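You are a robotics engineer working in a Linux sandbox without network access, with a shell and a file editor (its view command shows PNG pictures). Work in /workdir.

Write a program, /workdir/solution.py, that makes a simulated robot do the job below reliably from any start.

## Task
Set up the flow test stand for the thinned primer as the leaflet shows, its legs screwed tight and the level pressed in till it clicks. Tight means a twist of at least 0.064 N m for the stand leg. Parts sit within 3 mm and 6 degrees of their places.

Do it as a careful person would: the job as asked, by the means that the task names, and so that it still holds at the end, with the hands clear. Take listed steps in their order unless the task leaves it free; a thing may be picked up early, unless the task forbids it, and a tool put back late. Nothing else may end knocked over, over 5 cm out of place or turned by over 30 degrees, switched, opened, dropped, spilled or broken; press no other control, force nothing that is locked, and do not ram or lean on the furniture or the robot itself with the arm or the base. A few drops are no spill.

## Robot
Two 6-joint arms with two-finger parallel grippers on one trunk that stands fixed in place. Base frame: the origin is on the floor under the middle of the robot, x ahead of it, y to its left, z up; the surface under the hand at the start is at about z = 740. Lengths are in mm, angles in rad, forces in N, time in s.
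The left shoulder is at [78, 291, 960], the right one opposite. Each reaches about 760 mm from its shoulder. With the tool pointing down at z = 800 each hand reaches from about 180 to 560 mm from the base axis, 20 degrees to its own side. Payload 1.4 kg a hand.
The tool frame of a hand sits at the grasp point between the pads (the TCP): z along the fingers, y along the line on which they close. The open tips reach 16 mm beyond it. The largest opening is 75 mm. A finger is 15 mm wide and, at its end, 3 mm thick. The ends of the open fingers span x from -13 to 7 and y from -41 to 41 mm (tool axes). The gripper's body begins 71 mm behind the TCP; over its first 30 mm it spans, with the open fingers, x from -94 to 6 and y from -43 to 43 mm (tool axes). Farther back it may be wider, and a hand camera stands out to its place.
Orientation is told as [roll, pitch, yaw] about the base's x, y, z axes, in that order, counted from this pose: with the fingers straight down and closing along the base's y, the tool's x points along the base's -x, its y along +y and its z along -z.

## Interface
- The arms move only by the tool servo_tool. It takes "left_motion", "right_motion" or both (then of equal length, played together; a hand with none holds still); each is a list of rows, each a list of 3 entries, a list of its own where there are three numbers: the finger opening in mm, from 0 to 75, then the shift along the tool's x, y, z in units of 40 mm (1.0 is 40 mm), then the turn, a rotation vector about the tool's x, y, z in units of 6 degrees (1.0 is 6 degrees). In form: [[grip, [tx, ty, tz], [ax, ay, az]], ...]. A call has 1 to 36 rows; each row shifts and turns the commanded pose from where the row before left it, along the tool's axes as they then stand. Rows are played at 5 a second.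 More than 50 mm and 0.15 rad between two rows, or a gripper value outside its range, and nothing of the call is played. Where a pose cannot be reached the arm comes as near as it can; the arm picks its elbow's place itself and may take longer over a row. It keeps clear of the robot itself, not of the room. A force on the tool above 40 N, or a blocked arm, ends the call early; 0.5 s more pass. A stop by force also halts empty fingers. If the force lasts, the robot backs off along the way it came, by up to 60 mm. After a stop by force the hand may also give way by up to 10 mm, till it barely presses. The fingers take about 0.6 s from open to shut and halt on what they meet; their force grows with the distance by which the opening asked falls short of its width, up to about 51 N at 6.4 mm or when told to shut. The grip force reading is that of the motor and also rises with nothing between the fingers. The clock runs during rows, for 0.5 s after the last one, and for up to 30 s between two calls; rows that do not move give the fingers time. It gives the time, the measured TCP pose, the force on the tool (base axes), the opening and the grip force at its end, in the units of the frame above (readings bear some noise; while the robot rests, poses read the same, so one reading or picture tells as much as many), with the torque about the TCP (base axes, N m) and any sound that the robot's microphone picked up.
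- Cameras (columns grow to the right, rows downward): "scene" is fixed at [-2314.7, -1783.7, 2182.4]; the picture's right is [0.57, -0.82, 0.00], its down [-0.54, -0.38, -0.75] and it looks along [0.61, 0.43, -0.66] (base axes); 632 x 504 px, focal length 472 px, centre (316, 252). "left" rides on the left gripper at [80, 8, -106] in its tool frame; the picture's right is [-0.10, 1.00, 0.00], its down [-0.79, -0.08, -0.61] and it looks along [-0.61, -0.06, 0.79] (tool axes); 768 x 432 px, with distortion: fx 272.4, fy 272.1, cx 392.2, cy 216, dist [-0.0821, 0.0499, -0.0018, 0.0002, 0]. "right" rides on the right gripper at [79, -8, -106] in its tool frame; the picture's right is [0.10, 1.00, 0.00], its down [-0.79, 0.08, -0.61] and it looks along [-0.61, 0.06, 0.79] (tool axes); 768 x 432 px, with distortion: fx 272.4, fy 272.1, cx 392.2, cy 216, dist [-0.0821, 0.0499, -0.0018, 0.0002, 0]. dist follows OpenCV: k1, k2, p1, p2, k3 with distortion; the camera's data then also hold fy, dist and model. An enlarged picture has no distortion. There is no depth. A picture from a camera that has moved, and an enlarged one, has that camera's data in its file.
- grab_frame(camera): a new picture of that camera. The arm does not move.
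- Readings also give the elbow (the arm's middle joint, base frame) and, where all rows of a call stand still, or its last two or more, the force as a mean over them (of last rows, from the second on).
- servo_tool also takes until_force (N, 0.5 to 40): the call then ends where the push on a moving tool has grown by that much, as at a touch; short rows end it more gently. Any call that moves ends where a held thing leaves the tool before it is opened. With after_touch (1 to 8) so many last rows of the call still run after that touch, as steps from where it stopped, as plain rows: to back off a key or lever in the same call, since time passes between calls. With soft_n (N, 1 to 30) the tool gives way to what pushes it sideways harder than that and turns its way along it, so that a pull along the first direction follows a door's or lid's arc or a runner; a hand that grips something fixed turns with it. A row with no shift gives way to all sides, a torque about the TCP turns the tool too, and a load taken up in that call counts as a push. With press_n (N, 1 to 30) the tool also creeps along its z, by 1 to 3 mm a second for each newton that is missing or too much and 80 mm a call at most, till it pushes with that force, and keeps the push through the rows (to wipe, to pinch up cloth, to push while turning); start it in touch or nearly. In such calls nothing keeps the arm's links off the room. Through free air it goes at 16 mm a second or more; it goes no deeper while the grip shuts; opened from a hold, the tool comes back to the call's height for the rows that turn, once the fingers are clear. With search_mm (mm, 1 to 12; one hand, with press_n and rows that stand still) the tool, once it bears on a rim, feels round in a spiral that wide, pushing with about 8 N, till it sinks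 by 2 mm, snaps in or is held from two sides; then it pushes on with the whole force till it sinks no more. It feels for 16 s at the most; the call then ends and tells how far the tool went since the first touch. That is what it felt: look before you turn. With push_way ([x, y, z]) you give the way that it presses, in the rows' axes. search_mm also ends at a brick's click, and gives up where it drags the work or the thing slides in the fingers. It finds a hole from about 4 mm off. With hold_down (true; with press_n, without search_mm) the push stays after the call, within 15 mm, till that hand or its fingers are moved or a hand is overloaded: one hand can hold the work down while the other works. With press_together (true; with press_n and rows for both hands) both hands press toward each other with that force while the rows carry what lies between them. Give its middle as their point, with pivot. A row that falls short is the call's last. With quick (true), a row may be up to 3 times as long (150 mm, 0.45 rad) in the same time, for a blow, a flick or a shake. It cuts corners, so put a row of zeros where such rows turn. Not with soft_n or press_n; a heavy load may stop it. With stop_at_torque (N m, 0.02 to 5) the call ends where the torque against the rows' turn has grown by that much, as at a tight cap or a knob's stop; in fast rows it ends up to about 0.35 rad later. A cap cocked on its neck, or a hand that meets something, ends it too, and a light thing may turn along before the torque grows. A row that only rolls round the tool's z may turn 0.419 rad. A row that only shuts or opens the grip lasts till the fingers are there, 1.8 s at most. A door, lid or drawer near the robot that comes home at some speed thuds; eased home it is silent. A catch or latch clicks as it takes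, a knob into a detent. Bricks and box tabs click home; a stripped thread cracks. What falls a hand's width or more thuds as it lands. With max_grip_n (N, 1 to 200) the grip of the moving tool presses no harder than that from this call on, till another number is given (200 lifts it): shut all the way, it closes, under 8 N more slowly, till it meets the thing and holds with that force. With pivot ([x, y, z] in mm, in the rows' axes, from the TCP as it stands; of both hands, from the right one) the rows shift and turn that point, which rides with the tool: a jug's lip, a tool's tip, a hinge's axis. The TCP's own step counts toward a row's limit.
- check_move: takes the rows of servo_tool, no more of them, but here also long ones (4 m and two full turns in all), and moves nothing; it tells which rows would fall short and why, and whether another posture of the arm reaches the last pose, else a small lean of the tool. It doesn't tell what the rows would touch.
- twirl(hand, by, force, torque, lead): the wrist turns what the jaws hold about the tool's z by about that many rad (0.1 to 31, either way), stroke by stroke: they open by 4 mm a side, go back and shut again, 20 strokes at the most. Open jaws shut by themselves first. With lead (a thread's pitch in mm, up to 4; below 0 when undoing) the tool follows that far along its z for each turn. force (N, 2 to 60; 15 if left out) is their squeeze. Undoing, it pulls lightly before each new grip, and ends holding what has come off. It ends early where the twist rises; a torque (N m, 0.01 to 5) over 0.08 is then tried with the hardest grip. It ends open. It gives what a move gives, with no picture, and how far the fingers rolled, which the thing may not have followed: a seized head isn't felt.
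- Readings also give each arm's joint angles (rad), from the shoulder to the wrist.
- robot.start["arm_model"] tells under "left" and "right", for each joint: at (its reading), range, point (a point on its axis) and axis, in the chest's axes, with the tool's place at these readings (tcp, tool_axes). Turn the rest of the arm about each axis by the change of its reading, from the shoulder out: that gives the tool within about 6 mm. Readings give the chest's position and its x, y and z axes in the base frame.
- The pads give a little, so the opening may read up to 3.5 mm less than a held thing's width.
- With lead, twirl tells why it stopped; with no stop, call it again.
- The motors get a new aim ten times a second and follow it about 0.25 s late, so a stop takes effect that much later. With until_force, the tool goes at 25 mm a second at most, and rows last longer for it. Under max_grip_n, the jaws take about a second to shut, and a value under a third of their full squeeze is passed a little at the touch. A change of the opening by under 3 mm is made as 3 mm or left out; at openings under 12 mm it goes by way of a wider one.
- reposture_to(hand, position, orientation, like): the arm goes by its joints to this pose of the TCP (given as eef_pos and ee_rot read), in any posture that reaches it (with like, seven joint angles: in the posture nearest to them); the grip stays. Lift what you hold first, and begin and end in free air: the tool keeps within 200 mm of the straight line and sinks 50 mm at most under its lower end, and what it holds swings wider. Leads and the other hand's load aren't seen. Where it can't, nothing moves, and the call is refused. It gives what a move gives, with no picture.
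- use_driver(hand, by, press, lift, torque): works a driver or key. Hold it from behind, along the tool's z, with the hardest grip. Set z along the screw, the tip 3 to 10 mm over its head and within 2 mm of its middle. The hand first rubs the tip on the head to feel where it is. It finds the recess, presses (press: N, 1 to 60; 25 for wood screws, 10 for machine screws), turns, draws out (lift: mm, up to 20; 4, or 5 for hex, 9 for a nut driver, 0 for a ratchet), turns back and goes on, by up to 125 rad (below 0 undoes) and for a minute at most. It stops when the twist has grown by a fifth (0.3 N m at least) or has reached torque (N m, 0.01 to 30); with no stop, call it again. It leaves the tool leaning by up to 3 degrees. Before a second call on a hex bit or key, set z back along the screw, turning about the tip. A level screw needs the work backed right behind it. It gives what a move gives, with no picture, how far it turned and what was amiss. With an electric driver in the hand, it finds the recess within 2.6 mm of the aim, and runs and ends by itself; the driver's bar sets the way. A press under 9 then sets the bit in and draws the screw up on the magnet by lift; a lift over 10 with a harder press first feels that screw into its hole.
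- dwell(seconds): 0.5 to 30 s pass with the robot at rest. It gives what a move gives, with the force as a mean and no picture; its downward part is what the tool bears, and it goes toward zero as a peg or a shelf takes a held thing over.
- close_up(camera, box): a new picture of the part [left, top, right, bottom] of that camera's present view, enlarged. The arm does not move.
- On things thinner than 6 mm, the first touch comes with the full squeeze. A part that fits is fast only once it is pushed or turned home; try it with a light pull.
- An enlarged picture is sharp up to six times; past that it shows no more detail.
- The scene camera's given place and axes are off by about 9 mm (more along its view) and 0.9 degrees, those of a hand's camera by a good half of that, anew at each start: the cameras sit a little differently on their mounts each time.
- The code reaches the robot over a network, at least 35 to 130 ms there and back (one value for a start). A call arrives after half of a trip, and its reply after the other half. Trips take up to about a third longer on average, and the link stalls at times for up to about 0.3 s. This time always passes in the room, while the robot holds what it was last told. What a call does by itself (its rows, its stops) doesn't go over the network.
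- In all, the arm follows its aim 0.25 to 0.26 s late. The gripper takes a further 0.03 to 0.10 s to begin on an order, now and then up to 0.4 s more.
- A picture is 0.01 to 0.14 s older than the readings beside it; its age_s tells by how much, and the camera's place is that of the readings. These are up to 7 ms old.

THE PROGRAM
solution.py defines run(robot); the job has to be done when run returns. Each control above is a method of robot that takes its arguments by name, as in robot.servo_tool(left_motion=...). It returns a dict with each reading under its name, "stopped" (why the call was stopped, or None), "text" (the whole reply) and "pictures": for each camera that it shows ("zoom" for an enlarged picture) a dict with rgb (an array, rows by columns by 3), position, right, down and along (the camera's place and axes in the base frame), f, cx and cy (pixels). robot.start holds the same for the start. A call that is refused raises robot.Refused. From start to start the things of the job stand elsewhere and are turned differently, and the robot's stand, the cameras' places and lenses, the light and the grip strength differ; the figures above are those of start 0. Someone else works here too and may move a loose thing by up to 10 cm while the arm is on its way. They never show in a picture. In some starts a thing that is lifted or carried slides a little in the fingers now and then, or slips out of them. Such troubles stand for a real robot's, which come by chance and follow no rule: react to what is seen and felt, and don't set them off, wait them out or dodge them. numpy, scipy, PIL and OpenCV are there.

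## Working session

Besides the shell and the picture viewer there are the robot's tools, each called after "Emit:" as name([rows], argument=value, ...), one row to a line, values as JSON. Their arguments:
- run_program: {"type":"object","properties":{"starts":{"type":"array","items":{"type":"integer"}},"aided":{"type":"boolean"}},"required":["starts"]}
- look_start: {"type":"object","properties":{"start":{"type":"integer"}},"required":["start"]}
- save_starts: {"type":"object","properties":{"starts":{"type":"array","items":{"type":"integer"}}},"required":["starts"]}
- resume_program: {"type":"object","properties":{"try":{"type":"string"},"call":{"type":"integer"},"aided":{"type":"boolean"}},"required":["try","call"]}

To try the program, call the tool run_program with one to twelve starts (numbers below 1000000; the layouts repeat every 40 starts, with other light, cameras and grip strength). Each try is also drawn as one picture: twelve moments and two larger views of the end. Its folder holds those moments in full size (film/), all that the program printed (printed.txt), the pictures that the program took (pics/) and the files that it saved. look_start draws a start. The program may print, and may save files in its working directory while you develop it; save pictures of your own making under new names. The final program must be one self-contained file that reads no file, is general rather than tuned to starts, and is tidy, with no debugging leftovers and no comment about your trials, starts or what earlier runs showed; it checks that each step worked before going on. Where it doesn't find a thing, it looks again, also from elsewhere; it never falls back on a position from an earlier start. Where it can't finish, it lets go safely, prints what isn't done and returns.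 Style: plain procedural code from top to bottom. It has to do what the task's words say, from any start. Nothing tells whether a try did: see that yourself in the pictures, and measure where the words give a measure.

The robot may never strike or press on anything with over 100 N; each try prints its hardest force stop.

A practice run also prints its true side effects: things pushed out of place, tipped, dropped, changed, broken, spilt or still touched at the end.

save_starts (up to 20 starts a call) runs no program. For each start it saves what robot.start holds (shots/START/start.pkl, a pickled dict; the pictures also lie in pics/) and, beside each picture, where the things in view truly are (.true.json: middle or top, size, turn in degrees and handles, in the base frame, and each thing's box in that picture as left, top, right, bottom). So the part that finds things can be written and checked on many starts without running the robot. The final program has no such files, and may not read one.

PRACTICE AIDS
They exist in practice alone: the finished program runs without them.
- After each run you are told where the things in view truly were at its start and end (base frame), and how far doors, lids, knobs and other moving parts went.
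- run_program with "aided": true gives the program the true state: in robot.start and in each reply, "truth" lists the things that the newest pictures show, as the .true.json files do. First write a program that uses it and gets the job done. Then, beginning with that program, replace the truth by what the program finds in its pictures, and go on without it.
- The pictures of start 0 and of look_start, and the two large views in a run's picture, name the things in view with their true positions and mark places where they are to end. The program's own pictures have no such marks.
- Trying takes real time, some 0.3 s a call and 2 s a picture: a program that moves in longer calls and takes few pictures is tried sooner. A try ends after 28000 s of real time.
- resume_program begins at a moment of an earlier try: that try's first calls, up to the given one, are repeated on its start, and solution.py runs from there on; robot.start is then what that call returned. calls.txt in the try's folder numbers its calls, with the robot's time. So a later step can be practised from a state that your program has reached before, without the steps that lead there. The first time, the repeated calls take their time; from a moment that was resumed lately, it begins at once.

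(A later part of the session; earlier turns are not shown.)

```bash
cd /workdir && cat src/10_geometry.py src/20_drawings.py src/30_arms.py
```

```text
"""Sets up the flow test stand as its leaflet shows.

The hand cameras find everything by fitting drawings of the parts to the edges
in their pictures. The same fits show where the hands truly are, so each look
also corrects the arms' readings. Lengths are in mm, angles in rad. Poses are
4 x 4 frames in the bench frame: its origin lies on the bench top under the
beaker's seat, with x away from the robot, y to the left and z up.
"""
from contextlib import suppress
from itertools import chain, islice, product

import cv2
import numpy as np
from numpy.linalg import inv, norm
from scipy.spatial import ConvexHull
from scipy.spatial.transform import Rotation

X, Y, Z = np.eye(3)
HANDS = ("left", "right")
DICE = np.random.default_rng(0)


# ---------------------------------------------------------------- frames

def shift(x=0.0, y=0.0, z=0.0):
    place = np.stack(np.broadcast_arrays(x, y, z), -1)
    T = np.tile(np.eye(4), place.shape[:-1] + (1, 1))
    T[..., :3, 3] = place
    return T


def spin(axis, angle):
    """Frames turned about the x (0), y (1) or z (2) axis."""
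    T = np.tile(np.eye(4), np.shape(angle) + (1, 1))
    i, j = (axis + 1) % 3, (axis + 2) % 3
    T[..., i, i] = T[..., j, j] = np.cos(angle)
    T[..., j, i] = np.sin(angle)
    T[..., i, j] = -np.sin(angle)
    return T


def motion(step, about=np.zeros(3)):
    """The frame that turns by the vector step[3:] about a point and shifts by step[:3]."""
    T = np.eye(4)
    T[:3, :3] = cv2.Rodrigues(np.array(step[3:], float))[0]
    T[:3, 3] = about + step[:3] - T[:3, :3] @ about
    return T


def step_between(A, B):
    """The shift and turn that take frame A to frame B."""
    turn = Rotation.from_matrix(B[:3, :3] @ A[:3, :3].T).as_rotvec()
    return np.r_[B[:3, 3] - A[:3, 3], turn]


def carry(T, points):
    return np.atleast_2d(points) @ np.swapaxes(T[..., :3, :3], -1, -2) + T[..., None, :3, 3]


def spread(place, turn):
    """Covariance of a step, from its deviations in mm and rad."""
    return np.diag(np.r_[np.ones(3) * place, np.ones(3) * turn] ** 2 + 1e-12)


def tilt(T):
    return np.arccos(np.clip(T[..., 2, 2], -1, 1))


# ---------------------------------------------------------------- solids

def turned(profile, x=0.0, y=0.0, drawn=True):
    """A solid of revolution from its (radius, height) profile."""
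    profile = np.array(profile, float)
    r = profile[:, 0].max()
    return dict(profile=profile, at=np.array([x, y, 0.0]), drawn=drawn,
                low=np.array([x - r, y - r, profile[:, 1].min()]),
                high=np.array([x + r, y + r, profile[:, 1].max()]))


def disc(r, z, x=0.0, y=0.0):
    return turned([(r, z), (0, z)], x, y)


def rod(r, z0, z1, x=0.0, y=0.0):
    return turned([(0, z0), (r, z0), (r, z1), (0, z1)], x, y, drawn=False)


def hull(corners, lines=(), bore=0.0):
    """A convex solid, drawn by the given lines, with a round hole through its middle."""
    corners = np.array(corners, float)
    planes = np.unique(ConvexHull(corners).equations.round(6), axis=0)
    return dict(corners=corners, planes=planes, lines=np.array(lines, float), bore=bore,
                drawn=len(lines) > 0, low=corners.min(0), high=corners.max(0))


def block(x0, x1, y0, y1, z0, z1, drawn=True, bore=0.0):
    corners = np.array([(x, y, z) for x in (x0, x1) for y in (y0, y1) for z in (z0, z1)])
    lines = [corners[[i, i | bit]] for i in range(8) for bit in (1, 2, 4) if not i & bit]
    if z1 - z0 < 0.5:
        lines = [line for line in lines if line[:, 2].min() == z1]
    return hull(corners, lines if drawn else (), bore)


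def along(a, b, pace):
    """Points and directions along a line."""
    length = norm(b - a)
    n = max(1, round(length / pace))
    return np.c_[a + np.outer((np.arange(n) + 0.5) / n, b - a), np.tile((b - a) / length, (n, 1))]


def outline(solid, eye, pace):
    """Points and directions along a solid's edges and its contour for that eye."""
    if "planes" in solid:
        return [along(a, b, pace) for a, b in solid["lines"]]
    at, profile = solid["at"], solid["profile"]
    e = eye - at
    curves = []
    for r, z in np.unique(profile[profile[:, 0] > 0], axis=0):
        a = np.linspace(0, 2 * np.pi, max(8, round(2 * np.pi * r / pace)), endpoint=False)
        c, s = np.cos(a), np.sin(a)
        curves.append(np.stack([at[0] + r * c, at[1] + r * s, z + 0 * a, -s, c, 0 * a], 1))
    for (r0, z0), (r1, z1) in zip(profile, profile[1:]):
        if z1 - z0 > 2:
            c = (r0 + (r1 - r0) / (z1 - z0) * (e[2] - z0)) / (np.hypot(e[0], e[1]) + 1e-9)
            for side in (1, -1) if abs(c) < 1 else ():
                a = np.arctan2(e[1], e[0]) + side * np.arccos(c)
                out = np.array([np.cos(a), np.sin(a), 0])
                curves.append(along(at + r0 * out + z0 * Z, at + r1 * out + z1 * Z, pace))
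    return curves


def hides(solid, eye, points):
    """Which of the points the solid hides from the eye."""
    ray = eye - points
    near = 0.3 / norm(ray, axis=1)
    with np.errstate(all="ignore"):
        if "planes" in solid:
            planes = solid["planes"]
            slope = ray @ planes[:, :3].T + 1e-12
            t = -(points @ planes[:, :3].T + planes[:, 3] + 0.03) / slope
            t0 = np.maximum(np.where(slope < 0, t, 0).max(1), 0.1 * near)
            t1 = np.minimum(np.where(slope > 0, t, 1).min(1), 1)
            middle = (solid["low"] + solid["high"]) / 2
            wide = [norm((points - middle + ray * t[:, None])[:, :2], axis=1) for t in (t0, t1)]
            return (t0 < t1) & (np.maximum(*wide) > solid["bore"] + 0.05)
        p = points - solid["at"]
        hit = np.zeros(len(p), bool)
        for (r0, z0), (r1, z1) in zip(solid["profile"], solid["profile"][1:]):
            if z0 == z1:
                t = (z0 - p[:, 2]) / ray[:, 2]
                r = np.hypot(p[:, 0] + t * ray[:, 0], p[:, 1] + t * ray[:, 1])
                hit |= (t > near) & (t < 1) & ((r - r0) * (r - r1) < 0)
                continue
            k = (r1 - r0) / (z1 - z0)
            r, rise = r0 + k * (p[:, 2] - z0), k * ray[:, 2]
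            a = ray[:, 0] ** 2 + ray[:, 1] ** 2 - rise ** 2
            b = p[:, 0] * ray[:, 0] + p[:, 1] * ray[:, 1] - r * rise
            root = np.sqrt(b * b - a * (p[:, 0] ** 2 + p[:, 1] ** 2 - r * r))
            for t in ((root - b) / a, (-root - b) / a):
                z = p[:, 2] + t * ray[:, 2]
                hit |= (t > near) & (t < 1) & ((z - z0) * (z - z1) < 0)
        return hit


def distance(solid, points):
    """How far the points lie outside the solid; negative within."""
    if "planes" in solid:
        outside = (points @ solid["planes"][:, :3].T + solid["planes"][:, 3]).max(1)
        if solid["bore"]:
            middle = (solid["low"] + solid["high"]) / 2
            outside = np.maximum(outside, solid["bore"] - norm((points - middle)[:, :2], axis=1))
        return outside
    r, z = norm((points - solid["at"])[:, :2], axis=1), points[:, 2]
    least, within = np.full(len(r), np.inf), np.zeros(len(r), bool)
    for (r0, z0), (r1, z1) in zip(solid["profile"], solid["profile"][1:]):
        dr, dz = r1 - r0, z1 - z0
        t = np.clip(((r - r0) * dr + (z - z0) * dz) / (dr * dr + dz * dz), 0, 1)
        least = np.minimum(least, np.hypot(r - r0 - t * dr, z - z0 - t * dz))
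        if dz:
            within ^= ((z0 > z) != (z1 > z)) & (r0 + dr * (z - z0) / dz > r)
    return np.where(within, -least, least)


def skin(solids, pace):
    """Points spread over the solids' surfaces."""
    points = []
    for solid in solids:
        if "planes" in solid:
            for a, b, c in solid["corners"][ConvexHull(solid["corners"]).simplices]:
                n = int(max(norm(b - a), norm(c - a), norm(c - b)) / pace * 2) + 1
                points += [a + (b - a) * i / n + (c - a) * j / n
                           for i in range(n + 1) for j in range(n + 1 - i)]
            continue
        for a, b in zip(solid["profile"], solid["profile"][1:]):
            for r, z in np.linspace(a, b, int(norm(b - a) / pace) + 2):
                turn = np.linspace(0, 2 * np.pi, int(2 * np.pi * r / pace) + 1, endpoint=False)
                points += list(solid["at"] + np.c_[r * np.cos(turn), r * np.sin(turn), z + 0 * turn])
    points = np.array(points)
    points = points[np.argsort(-norm(points - points.mean(0), axis=1))]
    kept = points[np.unique(np.floor(points / pace), axis=0, return_index=True)[1]]
    return np.vstack([kept, points[ConvexHull(points).vertices]])


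def hidden(things, eye, points):
    """Which of the points any of the things hides from the eye."""
    gone = np.zeros(len(points), bool)
    ray = points - eye
    ray /= norm(ray, axis=1)[:, None]
    for thing in things:
        back = inv(thing["T"])
        own_eye, own_points, own_ray = carry(back, eye)[0], carry(back, points), ray @ back[:3, :3].T
        for solid in thing["solids"]:
            middle, size = (solid["low"] + solid["high"]) / 2 - own_eye, solid["high"] - solid["low"]
            near = np.flatnonzero((middle @ middle - (own_ray @ middle) ** 2 < size @ size / 4) & ~gone)
            if len(near):
                gone[near] = hides(solid, own_eye, own_points[near])
    return gone


def clearance(T, points, things, enough):
    """For each frame, how far the points that ride on it keep from the things."""
    least = np.full(len(T), float(enough))
    middle = (points.min(0) + points.max(0)) / 2
    size = norm(points - middle, axis=1).max()
    for thing in things:
        own = inv(thing["T"]) @ T
        centres = carry(own, middle)[:, 0]
        for solid in thing["solids"]:
            low, high = solid["low"], solid["high"]
            rows = np.flatnonzero(norm(centres - np.clip(centres, low, high), axis=1) < size + least)
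            if len(rows):
                moved = carry(own[rows], points)
                near = np.nonzero(((moved > low - enough) & (moved < high + enough)).all(2))
                np.minimum.at(least, rows[near[0]], distance(solid, moved[near]))
    return least


# ---------------------------------------------------------------- drawings of the bench and the parts

PLATE_TOP, TRAY_TOP = 12.0, 6.0
STUDS = [(54.0, 0.0), (-22.82, 48.94), (-22.82, -48.94)]
SOCKET = (-48.0, 0.0)
BRACKETS = (5.1, -105.1)
LEG_PEGS, RING_REST = [(-150, 140), (-150, 190), (-150, 240)], (10, 190)


def board(x0, x1, y0, y1, low, top, screw_inset, screw_top):
    """A board that is screwed to the bench at its corners."""
    return [block(x0, x1, y0, y1, low, top)] + [
        disc(3.3, screw_top, x, y)
        for x in (x0 + screw_inset[0], x1 - screw_inset[0])
        for y in (y0 + screw_inset[1], y1 - screw_inset[1])]


def holder(x, half, top, bore):
    return [block(x - half, x + half, -240 - half, -240 + half, TRAY_TOP, top, bore=bore),
            disc(bore, top, x, -240), disc(bore, TRAY_TOP, x, -240)]


BASE_PLATE = (
    board(-64.6, 79.5, -144.5, 79.5, 1.5, 11.1, (10.55, 11.5), 13.15)
    + [turned([(31.8, 12), (31.8, 19), (29, 19), (27, 17.15), (27, 12)])]
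    + [turned([(3, 12), (3, 22.7), (2, 24.2), (0, 24.2)], x, y) for x, y in STUDS]
    + [block(-28.73, 39.02, y, y + 2.7, 12, 19.9) for y in (-131.02, -81.98)]
    + [block(x, x + 2.7, y, y + 11, 12, 19.9) for x in (-28.73, 36.32) for y in (-128.32, -92.98)])
LEG_TRAY = board(-185, 80, 110, 270, 1, 5.9, (8, 8), 7.15)
RESTS = [block(-30, 50, y - 4, y + 4, 6, 18, False) for y in (154, 226)] + [rod(3, 11, 15, *peg) for peg in LEG_PEGS]
HOLDER_STRIP = (board(-185, 80, -285, -195, 1, 5.9, (8, 8), 7.15)
                + holder(30, 32.7, 58, 25.7) + holder(-70, 29, 20, 22) + holder(-150, 17.7, 18, 4.6))
GUN_TRAY = board(-190, 115, -625, -420, 1, 5.9, (8, 8), 7.15)
BENCH_TOP = (-238, 445, -420, 440)
ROOM = [block(-238, 445, -1500, 440, -60, 0, False),
        block(-900, 500, 440, 500, -60, 900, False),
        block(445, 500, -1500, 440, -60, 900, False)]
SPRAY_GUN = [block(-180, 105, -615, -432, 0, 62, False),
             block(-180, 350, -1200, -630, 0, 280, False),
             block(125, 350, -1000, -510, 0, 280, False)]
CHEST = [block(-200, 164, -420, 420, 835, 880, False), block(-200, 115, -110, 110, 300, 835, False),
         rod(70, 880, 970, 60, 300), rod(70, 880, 970, 60, -300), rod(60, 880, 1500)]
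SHEET = [(-97.5, 210, 1), (-97.5, -210, 1), (36.5, -210, 266), (36.5, 210, 266)]
LEAFLET = [hull(SHEET + [(96.5, 210, 0), (96.5, -210, 0)], [(SHEET[i - 1], SHEET[i]) for i in range(4)]),
           block(-113, -97, -212, 212, 0, 0.6, False)]

LEG = [turned([(0, 13), (3.4, 13), (3.4, 0), (8, 0), (8, 13), (8, 80.8), (9, 80.8), (9, 110), (4, 110), (4, 122.5),
               (2.5, 124), (0, 124)])]
BEAKER = [turned([(0, 0), (26, 0), (26, 15), (26, 27), (26, 39), (26, 51), (26, 60), (24, 60), (24, 2), (0, 2)])]
CUP = [turned([(0, 0), (5.2, 0), (5.2, 6.5), (25, 22), (25, 50), (29, 50), (29, 66), (22.9, 66), (21.8, 65),
               (21.8, 23), (0, 9)])]
SIEVE = [turned([(0, 0), (19.9, 0), (22.2, 12), (29, 12), (29, 28), (26.9, 28), (18.4, 1.2), (0, 1.2)])]
LEVEL = [turned([(0, 0), (3.85, 0), (3.85, 8.5), (11, 8.5), (11, 19.9), (10.4, 20.6), (9, 21), (4, 21),
                 (2.4, 21), (0, 21)])]
RING = ([turned([(25.7, 0), (68, 0), (68, 8), (25.7, 8), (25.7, 0)]),
         turned([(10.8, 8), (10.8, 10.7), (4.5, 10.7), (0, 10.7)], *SOCKET)]
        + [disc(4.6, 8, x, y) for x, y in STUDS])
WATCH = [hull([(sx * (30 - a), sy * (22 - b), 8.5 + sz * (8.5 - c))
               for sx in (1, -1) for sy in (1, -1) for sz in (1, -1)
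               for a, b, c in ((0, 3, 3), (3, 0, 3), (3, 3, 0))],
              [line for side in (1, -1) for out, z in ((0.8, 15.6), (0.4, 2)) for line in (
                  [(side * (30 - out), y, z) for y in (-18, 18)], [(x, side * (22 - out), z) for x in (-26, 26)])]),
         block(3.5, 24.5, -18, 18, 17, 17.4), disc(5.5, 18, -14, 10), disc(5.5, 18, -14, -10)]

FINGER_EDGE = np.array([
    (5.95, 24.93, -54.45), (5.88, 19.88, -41.94), (5.88, 13.09, -25.98), (5.54, 7.39, -11.23),
    (5.66, 4.87, 3.02), (5.8, 2.66, 14.56), (4.93, 0.17, 15.37), (-3.1, 0, 14.99), (-8.05, 0, 11.1),
    (-17.46, 0, 0.95), (-30.97, 0.89, -14.03), (-44.06, 1.75, -29.46)])
FINGER_CUTS = [(16, -6, 2.9), (0, -19.5, 5.6), (-11, -29.5, 7.6), (-38, -58, 18.5), (-55, -96, 25.5), (-63, -96, 25.5)]
FINGER = [hull([(x, y, z) for z, back, thick in pair for x in (back, 6) for y in (0, thick)])
          for pair in zip(FINGER_CUTS, FINGER_CUTS[1:])]
FINGER_EDGES = hull(FINGER[0]["corners"], list(zip(FINGER_EDGE, FINGER_EDGE[1:])))
PALM = [block(-95, 6, -43, 43, -87, -60, False), block(-96, -44, -22, 22, -108, -87, False),
        rod(31, -200, -87, -44)]
CAMERA = [block(-20, 75, -13, 13, -128, -116, False), block(68, 106, -24, 24, -141, -103, False)]


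# ---------------------------------------------------------------- the arms, as read and as they truly stand

SHOULDERS = {"left": np.array([60.0, 300, 960]), "right": np.array([60.0, -300, 960])}
FLANGE = shift(166.3, 0, -44) @ spin(1, np.pi / 2)
JOINT_LOW = np.array([-2.5, -1.535, 0.035, -1.535, -1.535, -2.059])
JOINT_HIGH = np.array([2.5, 2.059, 3.054, 1.535, 1.535, 2.059])
JOINT_AXES = (2, 1, 1, 1, 2, 0)
FRICTION = np.array([0.004, 0.013, 0.011, 0.008, 0.007, 0.005])
BACKLASH = np.array([0.003, 0.0007, 0.0004, 0.0003, 0.0018, 0.0007])
STIFFNESS = np.array([80e3, 80e3, 80e3, 10e3, 10e3, 10e3])
FINGERTIP = shift(4, 0, 15.4)
TOOL_DOWN = np.diag([-1.0, 1, -1, 1])

# What may be wrong in one arm's readings: joint zeros, sag, play, its base and its hand.
ARM_ERRORS = np.r_[[0.04] * 6, [0.01] * 6, [0.0012] * 6, [1.0] * 3, [0.7] * 3, [0.004] * 3]
ERRORS = np.r_[300, 300, 6, 0.002, 0.002, 0.5, ARM_ERRORS, ARM_ERRORS]

STATE = {}
ARMS = {}
THINGS = {}


def hand_pose(x, y, z, pitch, yaw):
    """A tool frame with the fingers leaning forward by pitch, toward the heading yaw."""
    return shift(x, y, z) @ spin(2, yaw) @ spin(1, -pitch) @ TOOL_DOWN


def links(hand, q):
    """The frames of the six joints and of the tool, in the robot's base frame."""
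    q = np.asarray(q)
    offsets = (SHOULDERS[hand], (20, 0, 0), (264, 0, 0), (245, 0, 60), (74, 0, 0), (0, 0, 0))
    frames, T = [], np.eye(4)
    for j, (offset, axis) in enumerate(zip(offsets, JOINT_AXES)):
        T = T @ shift(*offset) @ spin(axis, q[..., j] - (np.pi / 2 if j == 1 else 0))
        frames.append(T)
    return frames + [T @ FLANGE]


def jacobian(frames):
    """How the tool shifts and turns with each joint."""
    axes = np.array([F[:3, axis] for F, axis in zip(frames, JOINT_AXES)])
    return np.c_[np.cross(axes, frames[6][:3, 3] - np.array([F[:3, 3] for F in frames[:6]])), axes].T


def joints(hand, T):
    """The joint angles for tool frames in the base frame, and their room to the nearest limit."""
    T = T @ inv(FLANGE)
    wrist = T[..., :3, 3] - SHOULDERS[hand]
    swing = np.arctan2(wrist[..., 1], wrist[..., 0])
    M = spin(2, -swing) @ T
    dip = np.arctan2(-M[..., 2, 0], M[..., 0, 0])
    dip = (dip + np.pi / 2) % (2 * np.pi) - np.pi / 2
    out = np.hypot(wrist[..., 0], wrist[..., 1]) - 20 - 74 * np.cos(dip)
    down = -wrist[..., 2] - 74 * np.sin(dip)
    upper, fore, crank = 264, np.hypot(245, 60), np.arctan2(60, 245)
    stretch = (out ** 2 + down ** 2 - upper ** 2 - fore ** 2) / (2 * upper * fore)
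    bend = np.arccos(np.clip(stretch, -1, 1))
    lift = np.arctan2(down, out) - np.arctan2(fore * np.sin(bend), upper + fore * np.cos(bend))
    q = np.stack([swing, lift + np.pi / 2, bend + crank, dip - lift - bend - crank,
                  np.arcsin(np.clip(M[..., 1, 0], -1, 1)), np.arctan2(-M[..., 1, 2], M[..., 1, 1])], -1)
    room = np.minimum(q - JOINT_LOW, JOINT_HIGH - q).min(-1)
    return q, np.minimum(room, 2 * (0.97 - stretch))


def arm_errors(hand):
    return slice(6, 33) if hand == "left" else slice(33, 60)


def levers(hand, q):
    """How much the arm's weight loads each joint."""
    frames = links(hand, q)
    mass = frames[6][..., :3, :] @ np.array([-44, 0, -110, 1])
    return np.stack([np.cross(mass - T[..., :3, 3], -Z / 400)[..., None, :] @ T[..., :3, axis, None]
                     for T, axis in zip(frames, JOINT_AXES)], -1)[..., 0, 0, :]


def mounts(hand):
    """Where the arm's base stands in the bench frame, and the hand on its flange."""
    errors = STATE["errors"]
    own = errors[arm_errors(hand)]
    return STATE["base"] @ shift(*own[18:21]), motion(own[21:27])


def misread(hand, q, push):
    own = STATE["errors"][arm_errors(hand)]
    return own[:6] + own[6:12] * levers(hand, q) + (own[12:18] - BACKLASH) * push


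def true_links(hand, q, push=0.0):
    """The frames of the joints and the tool in the bench frame, for joint angles as read."""
    base, mount = mounts(hand)
    frames = [base @ T for T in links(hand, q + misread(hand, q, push))]
    return frames[:6] + [frames[6] @ mount]


def true_joints(hand, T):
    """The joint angles, as they will be read, that bring the tool to frames in the bench frame."""
    base, mount = mounts(hand)
    q, room = joints(hand, inv(base) @ T @ inv(mount))
    q = q - misread(hand, q, 0.0)
    return q, np.minimum(room, np.minimum(q - JOINT_LOW, JOINT_HIGH - q).min(-1))


def pushing(hand):
    """Which way each motor leans against its joint's friction."""
    return np.clip((ARMS[hand]["aim"] - ARMS[hand]["q"]) / FRICTION, -1, 1)


def tool(hand):
    """Where the tool is now: by the corrected readings and the last look from near this posture."""
    arm = ARMS[hand]
    T = true_links(hand, arm["q"], pushing(hand))[6]
    q, miss = arm["miss"]
    return motion(miss * np.exp(-4 * np.sum((arm["q"] - q) ** 2)), T[:3, 3]) @ T


def sensitivity(hand, q, push):
    """The tool's frame, and how it moves with each of the errors."""
    frames = true_links(hand, q, push)
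    T, by_joint = frames[6], jacobian(frames)
    J = np.zeros((6, len(ERRORS)))
    J[:, :6] = np.eye(6)
    J[:3, 3:6] = np.cross(np.eye(3), T[:3, 3]).T
    J[:, arm_errors(hand)] = np.c_[by_joint, by_joint * levers(hand, q), by_joint * push,
                                   np.r_[STATE["base"][:3, :3], np.zeros((3, 3))], np.kron(np.eye(2), T[:3, :3])]
    return T, J


def calibrate():
    """Fits the robot's place and the errors of its readings to all sightings of the hands."""
    for _ in range(2):
        known = np.diag(ERRORS ** -2.0)
        pull = -known @ STATE["errors"]
        for hand, q, push, seen, doubt in STATE["sightings"]:
            T, J = sensitivity(hand, q, push)
            miss, weight = step_between(T, seen), inv(doubt + spread(0.4, 0.003))
            weight /= 1 + (miss @ weight @ miss / 40 if len(STATE["sightings"]) > 8 else 0)
            known += J.T @ weight @ J
            pull += J.T @ weight @ miss
        STATE["doubt"] = inv(known)
        step = STATE["doubt"] @ pull
        STATE["errors"] += step
        STATE["base"] = motion(step[:6]) @ STATE["base"]


def tool_doubt(hand):
    """The covariance of the tool's pose as the corrected readings give it."""
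    J = sensitivity(hand, ARMS[hand]["q"], pushing(hand))[1]
    return J @ STATE["doubt"] @ J.T + spread(0.8, 0.005)


def gripper(T, gap):
    """The hand with its fingers that far open, as things."""
    return [dict(solids=PALM + CAMERA, T=T)] + [
        dict(solids=FINGER, T=T @ np.diag([1, side, 1, 1]) @ shift(0, gap / 2, 0)) for side in (1, -1)]


def forearm(hand):
    """An arm's links and its hand, as things."""
    frames = true_links(hand, ARMS[hand]["q"])
    return [dict(solids=[block(-45, 310, -42, 42, -42, 42, False)], T=frames[1]),
            dict(solids=[block(-45, 285, -40, 40, -42, 98, False)], T=frames[2]),
            dict(solids=[block(-40, 110, -38, 38, -40, 105, False)], T=frames[3])
            ] + gripper(frames[6], ARMS[hand]["gap"])


def other(hand):
    return HANDS[1 - HANDS.index(hand)]
```

```bash
cd /workdir && cat src/40_driving.py src/55_planning.py src/58_parts.py
```

```text
# ---------------------------------------------------------------- driving the arms

WEIGHTS = np.array([1, 1, 0.45, 40, 40, 40])


class Trouble(Exception):
    """A step did not go as it should."""


class Impasse(Trouble):
    """A step cannot even be begun."""


def read(reply):
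    """Takes the joint angles from a reply, refined by its reading of the tool's position."""
    STATE["reply"] = reply
    for hand, side in zip(HANDS, (1, -1)):
        q = np.delete(reply[hand + "_joint angles"], 2) - [0, 0, 0, 0, np.pi / 2, 0]
        q *= [-side, 1, 1, 1, side, -side]
        frames = links(hand, q)
        J = jacobian(frames)[:3]
        q += J.T @ np.linalg.solve(J @ J.T + 6e4 * np.eye(3), reply[hand + "_eef_pos"] - frames[6][:3, 3])
        ARMS[hand].update(q=q, gap=reply[hand + "_finger_gap"])


def wake(robot):
    STATE.clear()
    THINGS.clear()
    STATE.update(robot=robot, errors=np.zeros(len(ERRORS)), doubt=np.diag(ERRORS ** 2), sightings=[],
                 base=shift(0, 0, -740), heard="", fast=set(), lost={}, whim=0.0, errand=[], shunned=[])
    STATE["first survey"] = [], []
    for hand in HANDS:
        ARMS[hand] = dict(grip=75.0, miss=(np.zeros(6), np.zeros(6)), holds=None)
    read(robot.start)
    for arm in ARMS.values():
        arm["aim"] = arm["q"].copy()


def paced(hand, path, speed):
    """Joint angles along a path from where the arm stands, one set for each row, easing in and out."""
    path = np.vstack([ARMS[hand]["q"], path])
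    fine = np.vstack([np.linspace(a, b, 12, endpoint=False) for a, b in zip(path, path[1:])] + [path[-1]])
    T = links(hand, fine)[6]
    turn = Rotation.from_matrix(T[1:, :3, :3] @ np.swapaxes(T[:-1, :3, :3], 1, 2)).magnitude()
    effort = np.max([norm(np.diff(T[:, :3, 3], axis=0), axis=1), 270 * turn,
                     200 * np.abs(np.diff(fine, axis=0)).max(1)], 0)
    covered = np.r_[0, np.cumsum(effort + 1e-9)]
    n = int(covered[-1] / speed) + (4 if covered[-1] > speed / 2 else 1)
    stride = np.minimum(np.minimum(np.arange(n) + 1, n - np.arange(n)), 3)
    marks = np.cumsum(stride) / stride.sum() * covered[-1]
    return np.array([np.interp(marks, covered, column) for column in fine.T]).T


def lose(hand):
    """Reckons that the held part has fallen straight down."""
    name, grasp = ARMS[hand]["holds"]
    poses = shift(0, 0, -np.arange(0, 400, 2.0)) @ tool(hand) @ grasp
    THINGS[name]["T"] = poses[np.argmax(clearance(poses, THINGS[name]["skin"], scenery(name), 5) < 1)]
    ARMS[hand]["holds"] = None


def play(hand, aims, **options):
    """Plays a list of aims (joint angles) for a hand, in the steps of 0.1 mm and 0.01 degrees that the robot takes."""
    arm = ARMS[hand]
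    for first in range(0, len(aims), 36):
        rows, command = [], links(hand, arm["aim"])[6]
        for T in links(hand, aims[first:first + 36])[6]:
            step = inv(command) @ T
            way, turn = step[:3, 3].round(1), Rotation.from_matrix(step[:3, :3]).as_rotvec(degrees=True).round(2)
            rows.append([arm["grip"], (way / 40).tolist(), (turn / 6).tolist()])
            command = command @ motion(np.r_[way, np.radians(turn)])
        reply = STATE["robot"].servo_tool(**{hand + "_motion": rows}, **options)
        read(reply)
        arm["aim"] = joints(hand, command)[0]
        STATE["heard"] += reply["text"].partition("heard:")[2].partition("\n")[0]
        if reply["stopped"]:
            arm["aim"] = arm["q"].copy()
            if arm["holds"] and "left the tool" in reply["stopped"]:
                lose(hand)
            raise Trouble(f"the {hand} arm was stopped: {reply['stopped']}")


def set_grip(hand, gap, force=None):
    ARMS[hand]["grip"] = float(np.clip(gap, 0, 75))
    play(hand, [ARMS[hand]["aim"]] * 2, **({"max_grip_n": force} if force else {}))


def follow(hand, path, speed, free=True):
    """Moves through joint angles; each motor is aimed ahead by as much as friction and backlash hold it back."""
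    arm = ARMS[hand]
    rows = np.vstack([arm["q"], paced(hand, path, speed)])
    lean, aims = arm["aim"] - arm["q"], []
    for i in range(1, len(rows)):
        ahead = rows[min(i + 2, len(rows) - 1)] - rows[max(i - 3, 0)]
        way = np.sign(ahead) * (np.abs(ahead) > 0.001)
        drag = FRICTION * np.minimum(0.4 + np.abs(ahead) / FRICTION / 2, 1)
        lean = np.where(way * lean < drag * way ** 2, way * drag, lean)
        aims.append(rows[i] + lean + BACKLASH * (np.clip(lean / FRICTION, -1, 1) - pushing(hand)))
    play(hand, aims + aims[-1:])
    if free:
        lean = arm["aim"] - arm["q"]
        lean += 0.2 * (np.abs(ahead) > 0.01) * (way * FRICTION - lean)
        arm["aim"] = arm["q"] + np.clip(lean, -1.6 * FRICTION, 1.6 * FRICTION)


def line(hand, *goals):
    """The joint angles that take the tool straight from pose to pose."""
    poses = [tool(hand)]
    for goal in goals:
        start = poses[-1]
        step = step_between(start, goal)
        parts = np.linspace(0, 1, 2 + int(norm(step[:3]) / 10 + norm(step[3:]) / 0.1))[1:]
        poses += [motion(part * step, start[:3, 3]) @ start for part in parts]
    q, room = true_joints(hand, np.array(poses))
    if room[1:].min() < min(room[0], 0) - 0.02:
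        raise Trouble(f"the {hand} arm does not reach that far")
    return q[1:] + ARMS[hand]["q"] - q[0]


def nudge(hand, goal, point, free=True):
    """One move toward a pose, minding most a point that rides on the tool; tells how far off the tool was."""
    here = tool(hand) @ point
    miss = WEIGHTS * step_between(here, goal @ point)
    if norm(miss) > 5:
        return follow(hand, line(hand, goal), 8.0, free)
    J = WEIGHTS[:, None] * jacobian(true_links(hand, ARMS[hand]["q"])[:6] + [here])
    follow(hand, [ARMS[hand]["q"] + np.linalg.solve(J.T @ J + 2500 * np.eye(6), J.T @ miss)], 8.0, free)


def glide(hand, goal, within=1.5, point=np.eye(4), rounds=8):
    """Brings the tool straight to a pose in free air."""
    for _ in range(rounds):
        if norm(WEIGHTS * step_between(tool(hand) @ point, goal @ point)) < within:
            break
        nudge(hand, goal, point)


# ---------------------------------------------------------------- keeping clear of things

TIP_SKIN = skin(FINGER[:3], 4.5)
ROOT_SKIN = skin(FINGER[3:], 8)
BODY_SKINS = [skin(PALM[:1], 10), skin(PALM[1:], 18), skin(CAMERA, 14)]
ARM_BONES = [(1, np.array([[264.0, 0, 0]]), 55), (2, np.linspace((60, 0, 50), (200, 0, 60), 4), 50),
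             (3, np.array([[0.0, 0, 0], [74, 0, 0], [74, 0, 50]]), 52)]


def obstacles(hand, *but):
    """What a hand has to keep clear of. A part that has not been found may stand anywhere on the bench."""
    unknown = [block(*BENCH_TOP, 0, 2 * kind(name)["middle"][2] - 12) for name in LOOSE[1:] if name not in THINGS]
    return scenery(*but) + forearm(other(hand)) + [dict(solids=CHEST, T=STATE["base"]), dict(solids=unknown, T=np.eye(4))]


def elbow_room(hand, q, gap, things, enough):
    """How far the fingertips, and the rest of the hand and arm, keep from the things at each set of joint angles."""
    frames = true_links(hand, q)
    T = frames[6]
    fingers = [T @ np.diag([1, side, 1, 1]) @ shift(0, gap / 2, 0) for side in (1, -1)]
    tips = [clearance(F, TIP_SKIN, things, enough[0]) for F in fingers]
    body = ([clearance(F, ROOT_SKIN, things, enough[1]) for F in fingers]
            + [clearance(T, points, things, enough[1] + 1) - 1 for points in BODY_SKINS]
            + [clearance(frames[link], points, things, enough[1] + r) - r for link, points, r in ARM_BONES])
    return np.min(tips, 0), np.min(body, 0)


def leeway(hand, q, things):
    """How far the arm and what it holds keep from the things at each set of joint angles, and where the tool is."""
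    arm = ARMS[hand]
    T = true_links(hand, q)[6]
    least = np.minimum(*elbow_room(hand, q, arm["gap"], things, (30, 30)))
    if arm["holds"]:
        name, grasp = arm["holds"]
        least = np.minimum(least, clearance(T @ grasp, THINGS[name]["skin"], things, 30))
    return least, T[:, :3, 3]


def travel(hand, goal, speed=36.0):
    """Takes the tool to a pose by a way that keeps clear of everything."""
    arm = ARMS[hand]
    STATE["errand"] = [(hand, goal)]
    things = obstacles(hand, *(arm["holds"] or ())[:1])
    start, end = arm["q"], true_joints(hand, goal)[0]
    (first, last), (here, there) = leeway(hand, np.array([start, end]), things)

    def narrowest(a, b):
        """The least leeway on a stretch, not counting the closeness that its ends bring with them."""
        key = a.tobytes() + b.tobytes()
        if key not in known:
            least, places = leeway(hand, np.linspace(a, b, 3 + int(np.abs(a - b).max() / 0.04)), things)
            excused = np.minimum(first + 0.15 * norm(places - here, axis=1), last + 0.15 * norm(places - there, axis=1))
            known[key] = np.where(least < excused - 2, least, 30).min()
        return known[key]

    def stations(T):
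        inward = carry(STATE["base"], SHOULDERS[hand])[0] - T[:3, 3]
        inward = inward * [1, 1, 0] / norm(inward[:2])
        poses = [T] + [shift(*(up * Z + back * inward)) @ T @ shift(0, 0, -out)
                       for up in (0, 50, 110, 180, 260) for back, out in ((0, 0), (0, 50), (70, 0), (150, 0))][1:]
        q, room = true_joints(hand, np.array(poses))
        return q[1:][room[1:] > 0.03]

    known, home = {}, true_joints(hand, rest_pose(hand))[0]
    ways = [[start, a, b, end] for a in [start, *stations(tool(hand))] for b in [end, *stations(goal)]]
    ways += [[a, b, home, c, d] for a, b, c, d in ways]
    ways.sort(key=lambda way: norm(np.diff(way, axis=0) * [2, 2, 1.5, 1, 1, 0.5], axis=1).sum())
    for margin, pace in ((26, speed), (14, speed / 2), (5, speed / 3), (1, speed / 4)):
        for way in ways:
            stretches = [(a, b) for a, b in zip(way, way[1:]) if a is not b]
            if all(narrowest(a, b) > margin for a, b in stretches[:1] + stretches[:0:-1]):
                return follow(hand, [b for a, b in stretches], pace)
    raise Trouble(f"the {hand} arm finds no free way")


def park(*hands):
    """Takes the hands out of each other's way, to where they overlook the bench."""
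    for hand in hands:
        if norm(WEIGHTS * step_between(tool(hand), rest_pose(hand))) > 25:
            travel(hand, rest_pose(hand))


def rest_pose(hand):
    side = 1 if hand == "left" else -1
    return STATE["base"] @ hand_pose(280, side * 270, 1030, 0.1, 0.0)


# ---------------------------------------------------------------- choosing grips

PAD = hull([(x, y, z) for x, z in ((5.5, 14.5), (-3.5, 14.5), (-27, -11), (5.5, -11)) for y in (-50, 50)])
HEADINGS = spin(2, np.radians(np.arange(0, 360, 15)))


def grips(zones, ways=(0,), headings=HEADINGS[:1]):
    """Tool frames in a part's frame, by the finger gap, with how well each holds.

    A zone is a line along the part's axis, midway between the fingers: its place in the part's frame,
    its lower and upper end, the heading of the hand, and the width between the fingers.
    The ways are the tilts of the part (degrees) for which the hand comes from above.
    """
    found = {}
    for (x, y, low, high, heading, width), way in product(zones, np.radians(ways)):
        zone = shift(x, y, (low + high) / 2) @ spin(2, heading) @ spin(1, -way)
        half = (high - low) / 2
        lines = carry(spin(1, way), [(side, 0, z) for side in (-2, 2) for z in np.arange(0.25 - half, half, 0.5)])
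        top = abs(np.cos(way)) * half
        depths = (6.5, 10, 17, 27) if top > 13 else (6.5, 10, 17) if top > 1 else (4.5, 8, 14)
        for pitch, depth in product(np.radians(np.arange(-30, 71, 10)), depths):
            G = hand_pose(0, 0, 0, pitch, 0)
            tries = shift(np.arange(-22.0, 23), 0, top - depth - carry(G, PAD["corners"])[:, 2].min()) @ G
            inside = distance(PAD, carry(inv(tries), lines).reshape(-1, 3)).reshape(len(tries), 2, -1)
            touch = np.clip(-inside, 0, 1.5).sum(2).min(1) / 3
            deep = carry(inv(tries), (0, 0, top - 3))[:, 0, 2] < -4
            i = np.argmax(np.convolve(np.minimum(touch, max(14, depth - 3)) - 9 * deep, [1, 2, 3, 2, 1], "same"))
            if touch[i] > 3:
                hold = np.interp(touch[i], (0, 12, 17, 24), (0, 2, 2, 2.6))
                found.setdefault(width, []).extend((H @ zone @ tries[i], hold) for H in headings)
    return {width: tuple(np.array(column) for column in zip(*rows)) for width, rows in found.items()}


def slanted_grips(part):
    """Pinches across the level's head with the hand far forward and rolled, so that its camera clears the bench."""
    points, found = skin(part["solids"], 2), {}
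    points = carry(part["T"], points[points[:, 2] > 8])
    for pitch, heading, roll in product(np.arange(40, 76, 2.5), range(-50, 51, 10), range(-90, 91, 10)):
        T = hand_pose(0, 0, 0, np.radians(pitch), np.radians(heading)) @ spin(2, np.radians(roll))
        own = points @ T[:3, :3]
        a, b = (own[side * own[:, 1] > (side * own[:, 1]).max() - 0.4].mean(0) for side in (1, -1))
        askew = norm((a - b)[::2]) / (a - b)[1]
        if askew < 0.4:
            found.setdefault(round((a - b)[1]), []).extend(
                (inv(part["T"]) @ shift(0, 0, up) @ T @ shift(*(a + b) / 2 - (-1, 0, ahead)), 1 - ahead / 5 - up / 3 - askew)
                for ahead, up in ((4, 0), (8, 0), (8, 2), (10, 1.5)))
    return {width: tuple(np.array(column) for column in zip(*rows)) for width, rows in found.items()}


def backed(T, height):
    """Tool frames drawn back upward, the way that the open fingers come to a part."""
    way = Z - T[..., 2:3, 1] * T[..., :3, 1]
    way = height * way / (norm(way, axis=-1, keepdims=True) + 1e-9)
    return shift(*np.moveaxis(way, -1, 0)) @ T


def rate(hand, T, gap, things, heights=(0, 14, 32, 55), slack=0.0):
    """How well the hand can stand at each pose and come to it from above; -99 where it cannot."""
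    shape, T = T.shape[:-2], T.reshape(-1, 4, 4)
    good = np.flatnonzero((T[:, 2, 2] < 0.2) & (np.abs(T[:, 2, 1]) < 0.55 + 0.3 * slack))
    worst = np.ones((3, len(T)))
    for height in heights:
        room = true_joints(hand, backed(T[good], height))[1]
        worst[0, good] = np.minimum(worst[0, good], room / 0.3)
        good = good[room > 0.06 - 0.02 * slack]
    for height in heights:
        if len(good):
            tips, body = elbow_room(hand, true_joints(hand, backed(T[good], height))[0], gap, things, (3.5, 15))
            worst[1:, good] = np.minimum(worst[1:, good], [(tips + slack) / (3.5 + slack), (body + slack) / (15 + slack)])
            good = good[(tips + slack > 0.8) & (body + slack > 3)]
    q, eye = true_joints(hand, T[good])[0], carry(T[good], (80, 0, -106))[:, 0]
    merit = np.full(len(T), -99.0)
    merit[good] = (np.sqrt(worst[:, good]).sum(0) * 1.5 - 0.8 * (tilt(T[good]) - 2.75) ** 2
                   - 2 * T[good, 2, 1] ** 2 - q ** 2 @ [0.3, 0, 0, 0, 0.2, 0.05] - 0.05 * np.maximum(35 - eye[:, 2], 0))
    for _, pose in filter(lambda errand: errand[0] == hand, STATE["shunned"]):
        unlike = np.sum((T - pose)[:, :2, 3] ** 2, 1) / 70 ** 2 + np.sum((T - pose)[:, :3, :3] ** 2, (1, 2)) / 0.4
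        merit -= 1.2 * np.exp(-unlike)
    return merit.reshape(shape)


def turns_of(part):
    """The turns that leave a part as it is."""
    return HEADINGS if part["round"] else np.eye(4)[None]


def chances(name, T, spare=8, slack=0.0, choice=None):
    """For each hand and grip in turn: how well it takes or leaves the part at this pose, and the tool in its frame."""
    part, merits, tools = THINGS[name], [], []
    for hand, (width, (G, hold)) in product(HANDS, (choice or part["grips"]).items()):
        G = G[None] if choice else turns_of(part)[:, None] @ G
        things = obstacles(hand, name)
        merit = rate(hand, T @ G, width + spare, things + [dict(part, T=T)], slack=slack)
        good = merit > -50
        merit[good] = np.minimum(merit[good], rate(hand, T @ G[good], width, things, (0,), slack))
        merit += hold / 2
        merits.append(merit.max(0))
        tools += [dict(hand=hand, width=width, grip=G[turn, i]) for i, turn in enumerate(merit.argmax(0))]
    return np.concatenate(merits) + STATE["whim"] * DICE.normal(size=len(tools)) / 3, tools


def any_grip(name):
    """The best way to get hold of a part that is hard to get at."""
    part = THINGS[name]
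    for spare, slack, slanted in ((8, 0, False), (5, 1, False), (7, 1, True), (5, 2.5, False), (5, 2.5, True)):
        if not slanted or name == "level":
            merits, tools = chances(name, part["T"], spare, slack, slanted_grips(part) if slanted else None)
            if merits.max() > -20:
                return tools[merits.argmax()]
    raise Impasse(f"no hand can get at the {name}")


def resting(part, x, y, heading, lean, floor=0.0):
    """A part's frame where it rests with its middle over a point, leaning toward the heading."""
    T = spin(2, heading) @ spin(1, lean) @ shift(*-part["middle"])
    return shift(x, y, floor - carry(T, part["skin"])[..., 2].min(-1)) @ T


def free_spots(name):
    """Places on the bench with room for a part and the hand, the handiest first."""
    x, y = np.meshgrid(np.arange(-190, 250, 20.0), np.arange(-370, 380, 20.0))
    spots, size = shift(x.ravel(), y.ravel(), 4), THINGS[name]["size"]
    room = clearance(spots, np.array([[0, 0, 0], [0, 0, 20.0]]), scenery(name, "room"), size + 60)
    spots = spots[:, :3, 3]
    away = norm((spots - carry(STATE["base"], (340, 0, 740))) * [1.4, 1, 0], axis=1)
    merit = room - 0.2 * away + 10 * STATE["whim"] * DICE.normal(size=len(spots))
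    merit[(room < 12 + (20 if name.startswith("leg") else size)) | (away > 520)] = -np.inf
    for _ in range(5):
        spot = spots[merit.argmax()]
        merit[norm(spots - spot, axis=1) < 110] -= 1000
        yield spot[:2]


def free_poses(name, spot, lean, floor=0.0):
    """The poses with that tilt in which a part has room over a spot."""
    part = THINGS[name]
    headings = np.radians(np.arange(0, 360, 30) if lean or not part["round"] else [0])
    poses = resting(part, *spot, headings, lean, floor)
    return poses[clearance(poses, part["skin"], scenery(name, "room"), 15) > 12]


def next_move(name, goals):
    """The first move of the best way to bring a part to one of the goals, with up to two stops in between."""
    part = THINGS[name]
    first, tools = chances(name, part["T"])
    ends = np.array([chances(name, goal)[0] - 0.2 * (goal - goals[0])[2, 3] for goal in goals])
    last = ends.max(0)
    if (first + last).max() > 0:
        best = (first + last).argmax()
        return dict(tools[best], goal=goals[ends[:, best].argmax()], final=True)
    if min(first.max(), last.max()) < -20:
        return None
    stops, merits = [part["T"]], [np.full(len(first), -99.0)]
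    for spot in free_spots(name):
        stops += [T for lean in np.radians(part["stops"]) for T in free_poses(name, spot, lean)]
        merits += [chances(name, T)[0] for T in stops[len(merits):]]
        M = np.array(merits)
        there, onward = (M + first).max(1), (M + last).max(1)
        between = (M[:, None] + M).max(2)
        ways = np.minimum(there, np.maximum(onward, np.minimum(between, onward).max(1) - 4))
        if ways.max() > 6:
            break
    if ways.max() < -4:
        return None
    best = np.argmax(ways + 0.1 * (there + np.maximum(onward, 0)))
    return dict(tools[(M[best] + first).argmax()], goal=stops[best], final=False)


# ---------------------------------------------------------------- the loose parts

# Colours as hue, width of hue, least and most saturation, and most brightness.
SHINY, GREY, BLACK = (0, 181, 0, 1, 1), (0, 181, 0, 0.33, 1), (0, 181, 0, 0.5, 0.17)
RED, YELLOW, LIME = (3, 17, 0.5, 1, 1), (45, 20, 0.42, 1, 1), (70, 18, 0.4, 1, 1)
BRASS, BLUE, BROWN = (37, 19, 0.42, 1, 1), (212, 25, 0.3, 1, 1), (25, 20, 0.3, 1, 1)


def part(solids, colour, marks=(), is_round=True, streaks=(), **more):
    """A part with its colour, and with marks of other colours: each a colour and points on its surface."""
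    points = skin(solids, 7)
    middle = Z * points[:, 2].max() / 2
    return dict(more, solids=solids, skin=points, middle=middle, size=norm(points - middle, axis=1).max(),
                colour=colour, marks=marks, round=is_round, streaks=streaks)


def patch(x, y, z, r):
    return np.array([(x + r * np.cos(a), y + r * np.sin(a), z) for a in np.arange(12) * np.pi / 6])


ANY_WAY = (0, 90, 180, 270)
SIDEWAYS = (np.pi / 2, -np.pi / 2)
WATCH_SIDES = ([(x, 0, 3, 14.5, way, 44) for x in (-17, 0, 17) for way in (0, np.pi)]
               + [(0, y, 3, 14.5, way, 60) for y in (-9, 0, 9) for way in SIDEWAYS])

# Each part: the squeeze that it needs, the tilts (degrees) at which it rests, those at which it may be set down.
PARTS = {
    "leaflet": part(LEAFLET, GREY, is_round=False, rests=[0], hints=[(240.0, 0, 130)]),
    "ring": part(RING, BLACK, [(BRASS, patch(*SOCKET, 10.8, 7.5))], False, force=200, rests=[0], stops=[0],
                 hints=[(*RING_REST, 24.0)],
                 grips=grips([(46, 0, 0, 8, way, 44) for way in SIDEWAYS], headings=HEADINGS)),
    "leg": part(LEG, SHINY, streaks=[turned([(r, 3), (r, 108)]) for r in (1.7, 5)], force=200,
                rests=[0, 9, 89], stops=[0, 89], hints=[(*peg, 68.0) for peg in LEG_PEGS],
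                grips=grips([(0, 0, 81, 110, 0, 18)], ANY_WAY)),
    "sieve": part(SIEVE, RED, force=15, rests=[0, 12, 53, 90, 180], stops=[0, 53, 90],
                  grips=grips([(0, 0, 12, 28, 0, 58)], ANY_WAY)),
    "stopwatch": part(WATCH, YELLOW, [(RED, patch(-14, 10, 18.1, 2.5))], False, force=25, rests=[0], stops=[0],
                      grips=grips(WATCH_SIDES)),
    "cup": part(CUP, GREY, force=30, rests=[0, 48, 82, 180], stops=[0, 82, 48],
                grips=grips([(0, 0, 50, 66, 0, 58)], ANY_WAY)),
    "beaker": part(BEAKER, GREY, force=15, rests=[0, 90, 180], stops=[0, 90],
                   grips=grips([(0, 0, 40, 60, 0, 52)] + [(25, 0, 44, 60, way, 2) for way in SIDEWAYS], ANY_WAY)),
    "level": part(LEVEL, BRASS, [(LIME, patch(0, 0, 21.1, 6.5))], force=25, rests=[0, 50, 90, 180], stops=[90, 110],
                  hollows=[(-70.0, -240, 17), (30.0, -240, 17), (0.0, 0, 22)],
                  grips=grips([(0, 0, 8.5, 20.5, 0, 22)], ANY_WAY)),
}
LOOSE = ["leaflet", "sieve", "stopwatch", "ring", "leg 1", "leg 2", "leg 3", "beaker", "cup", "level"]


def kind(name):
    return PARTS[name.split()[0]]
```

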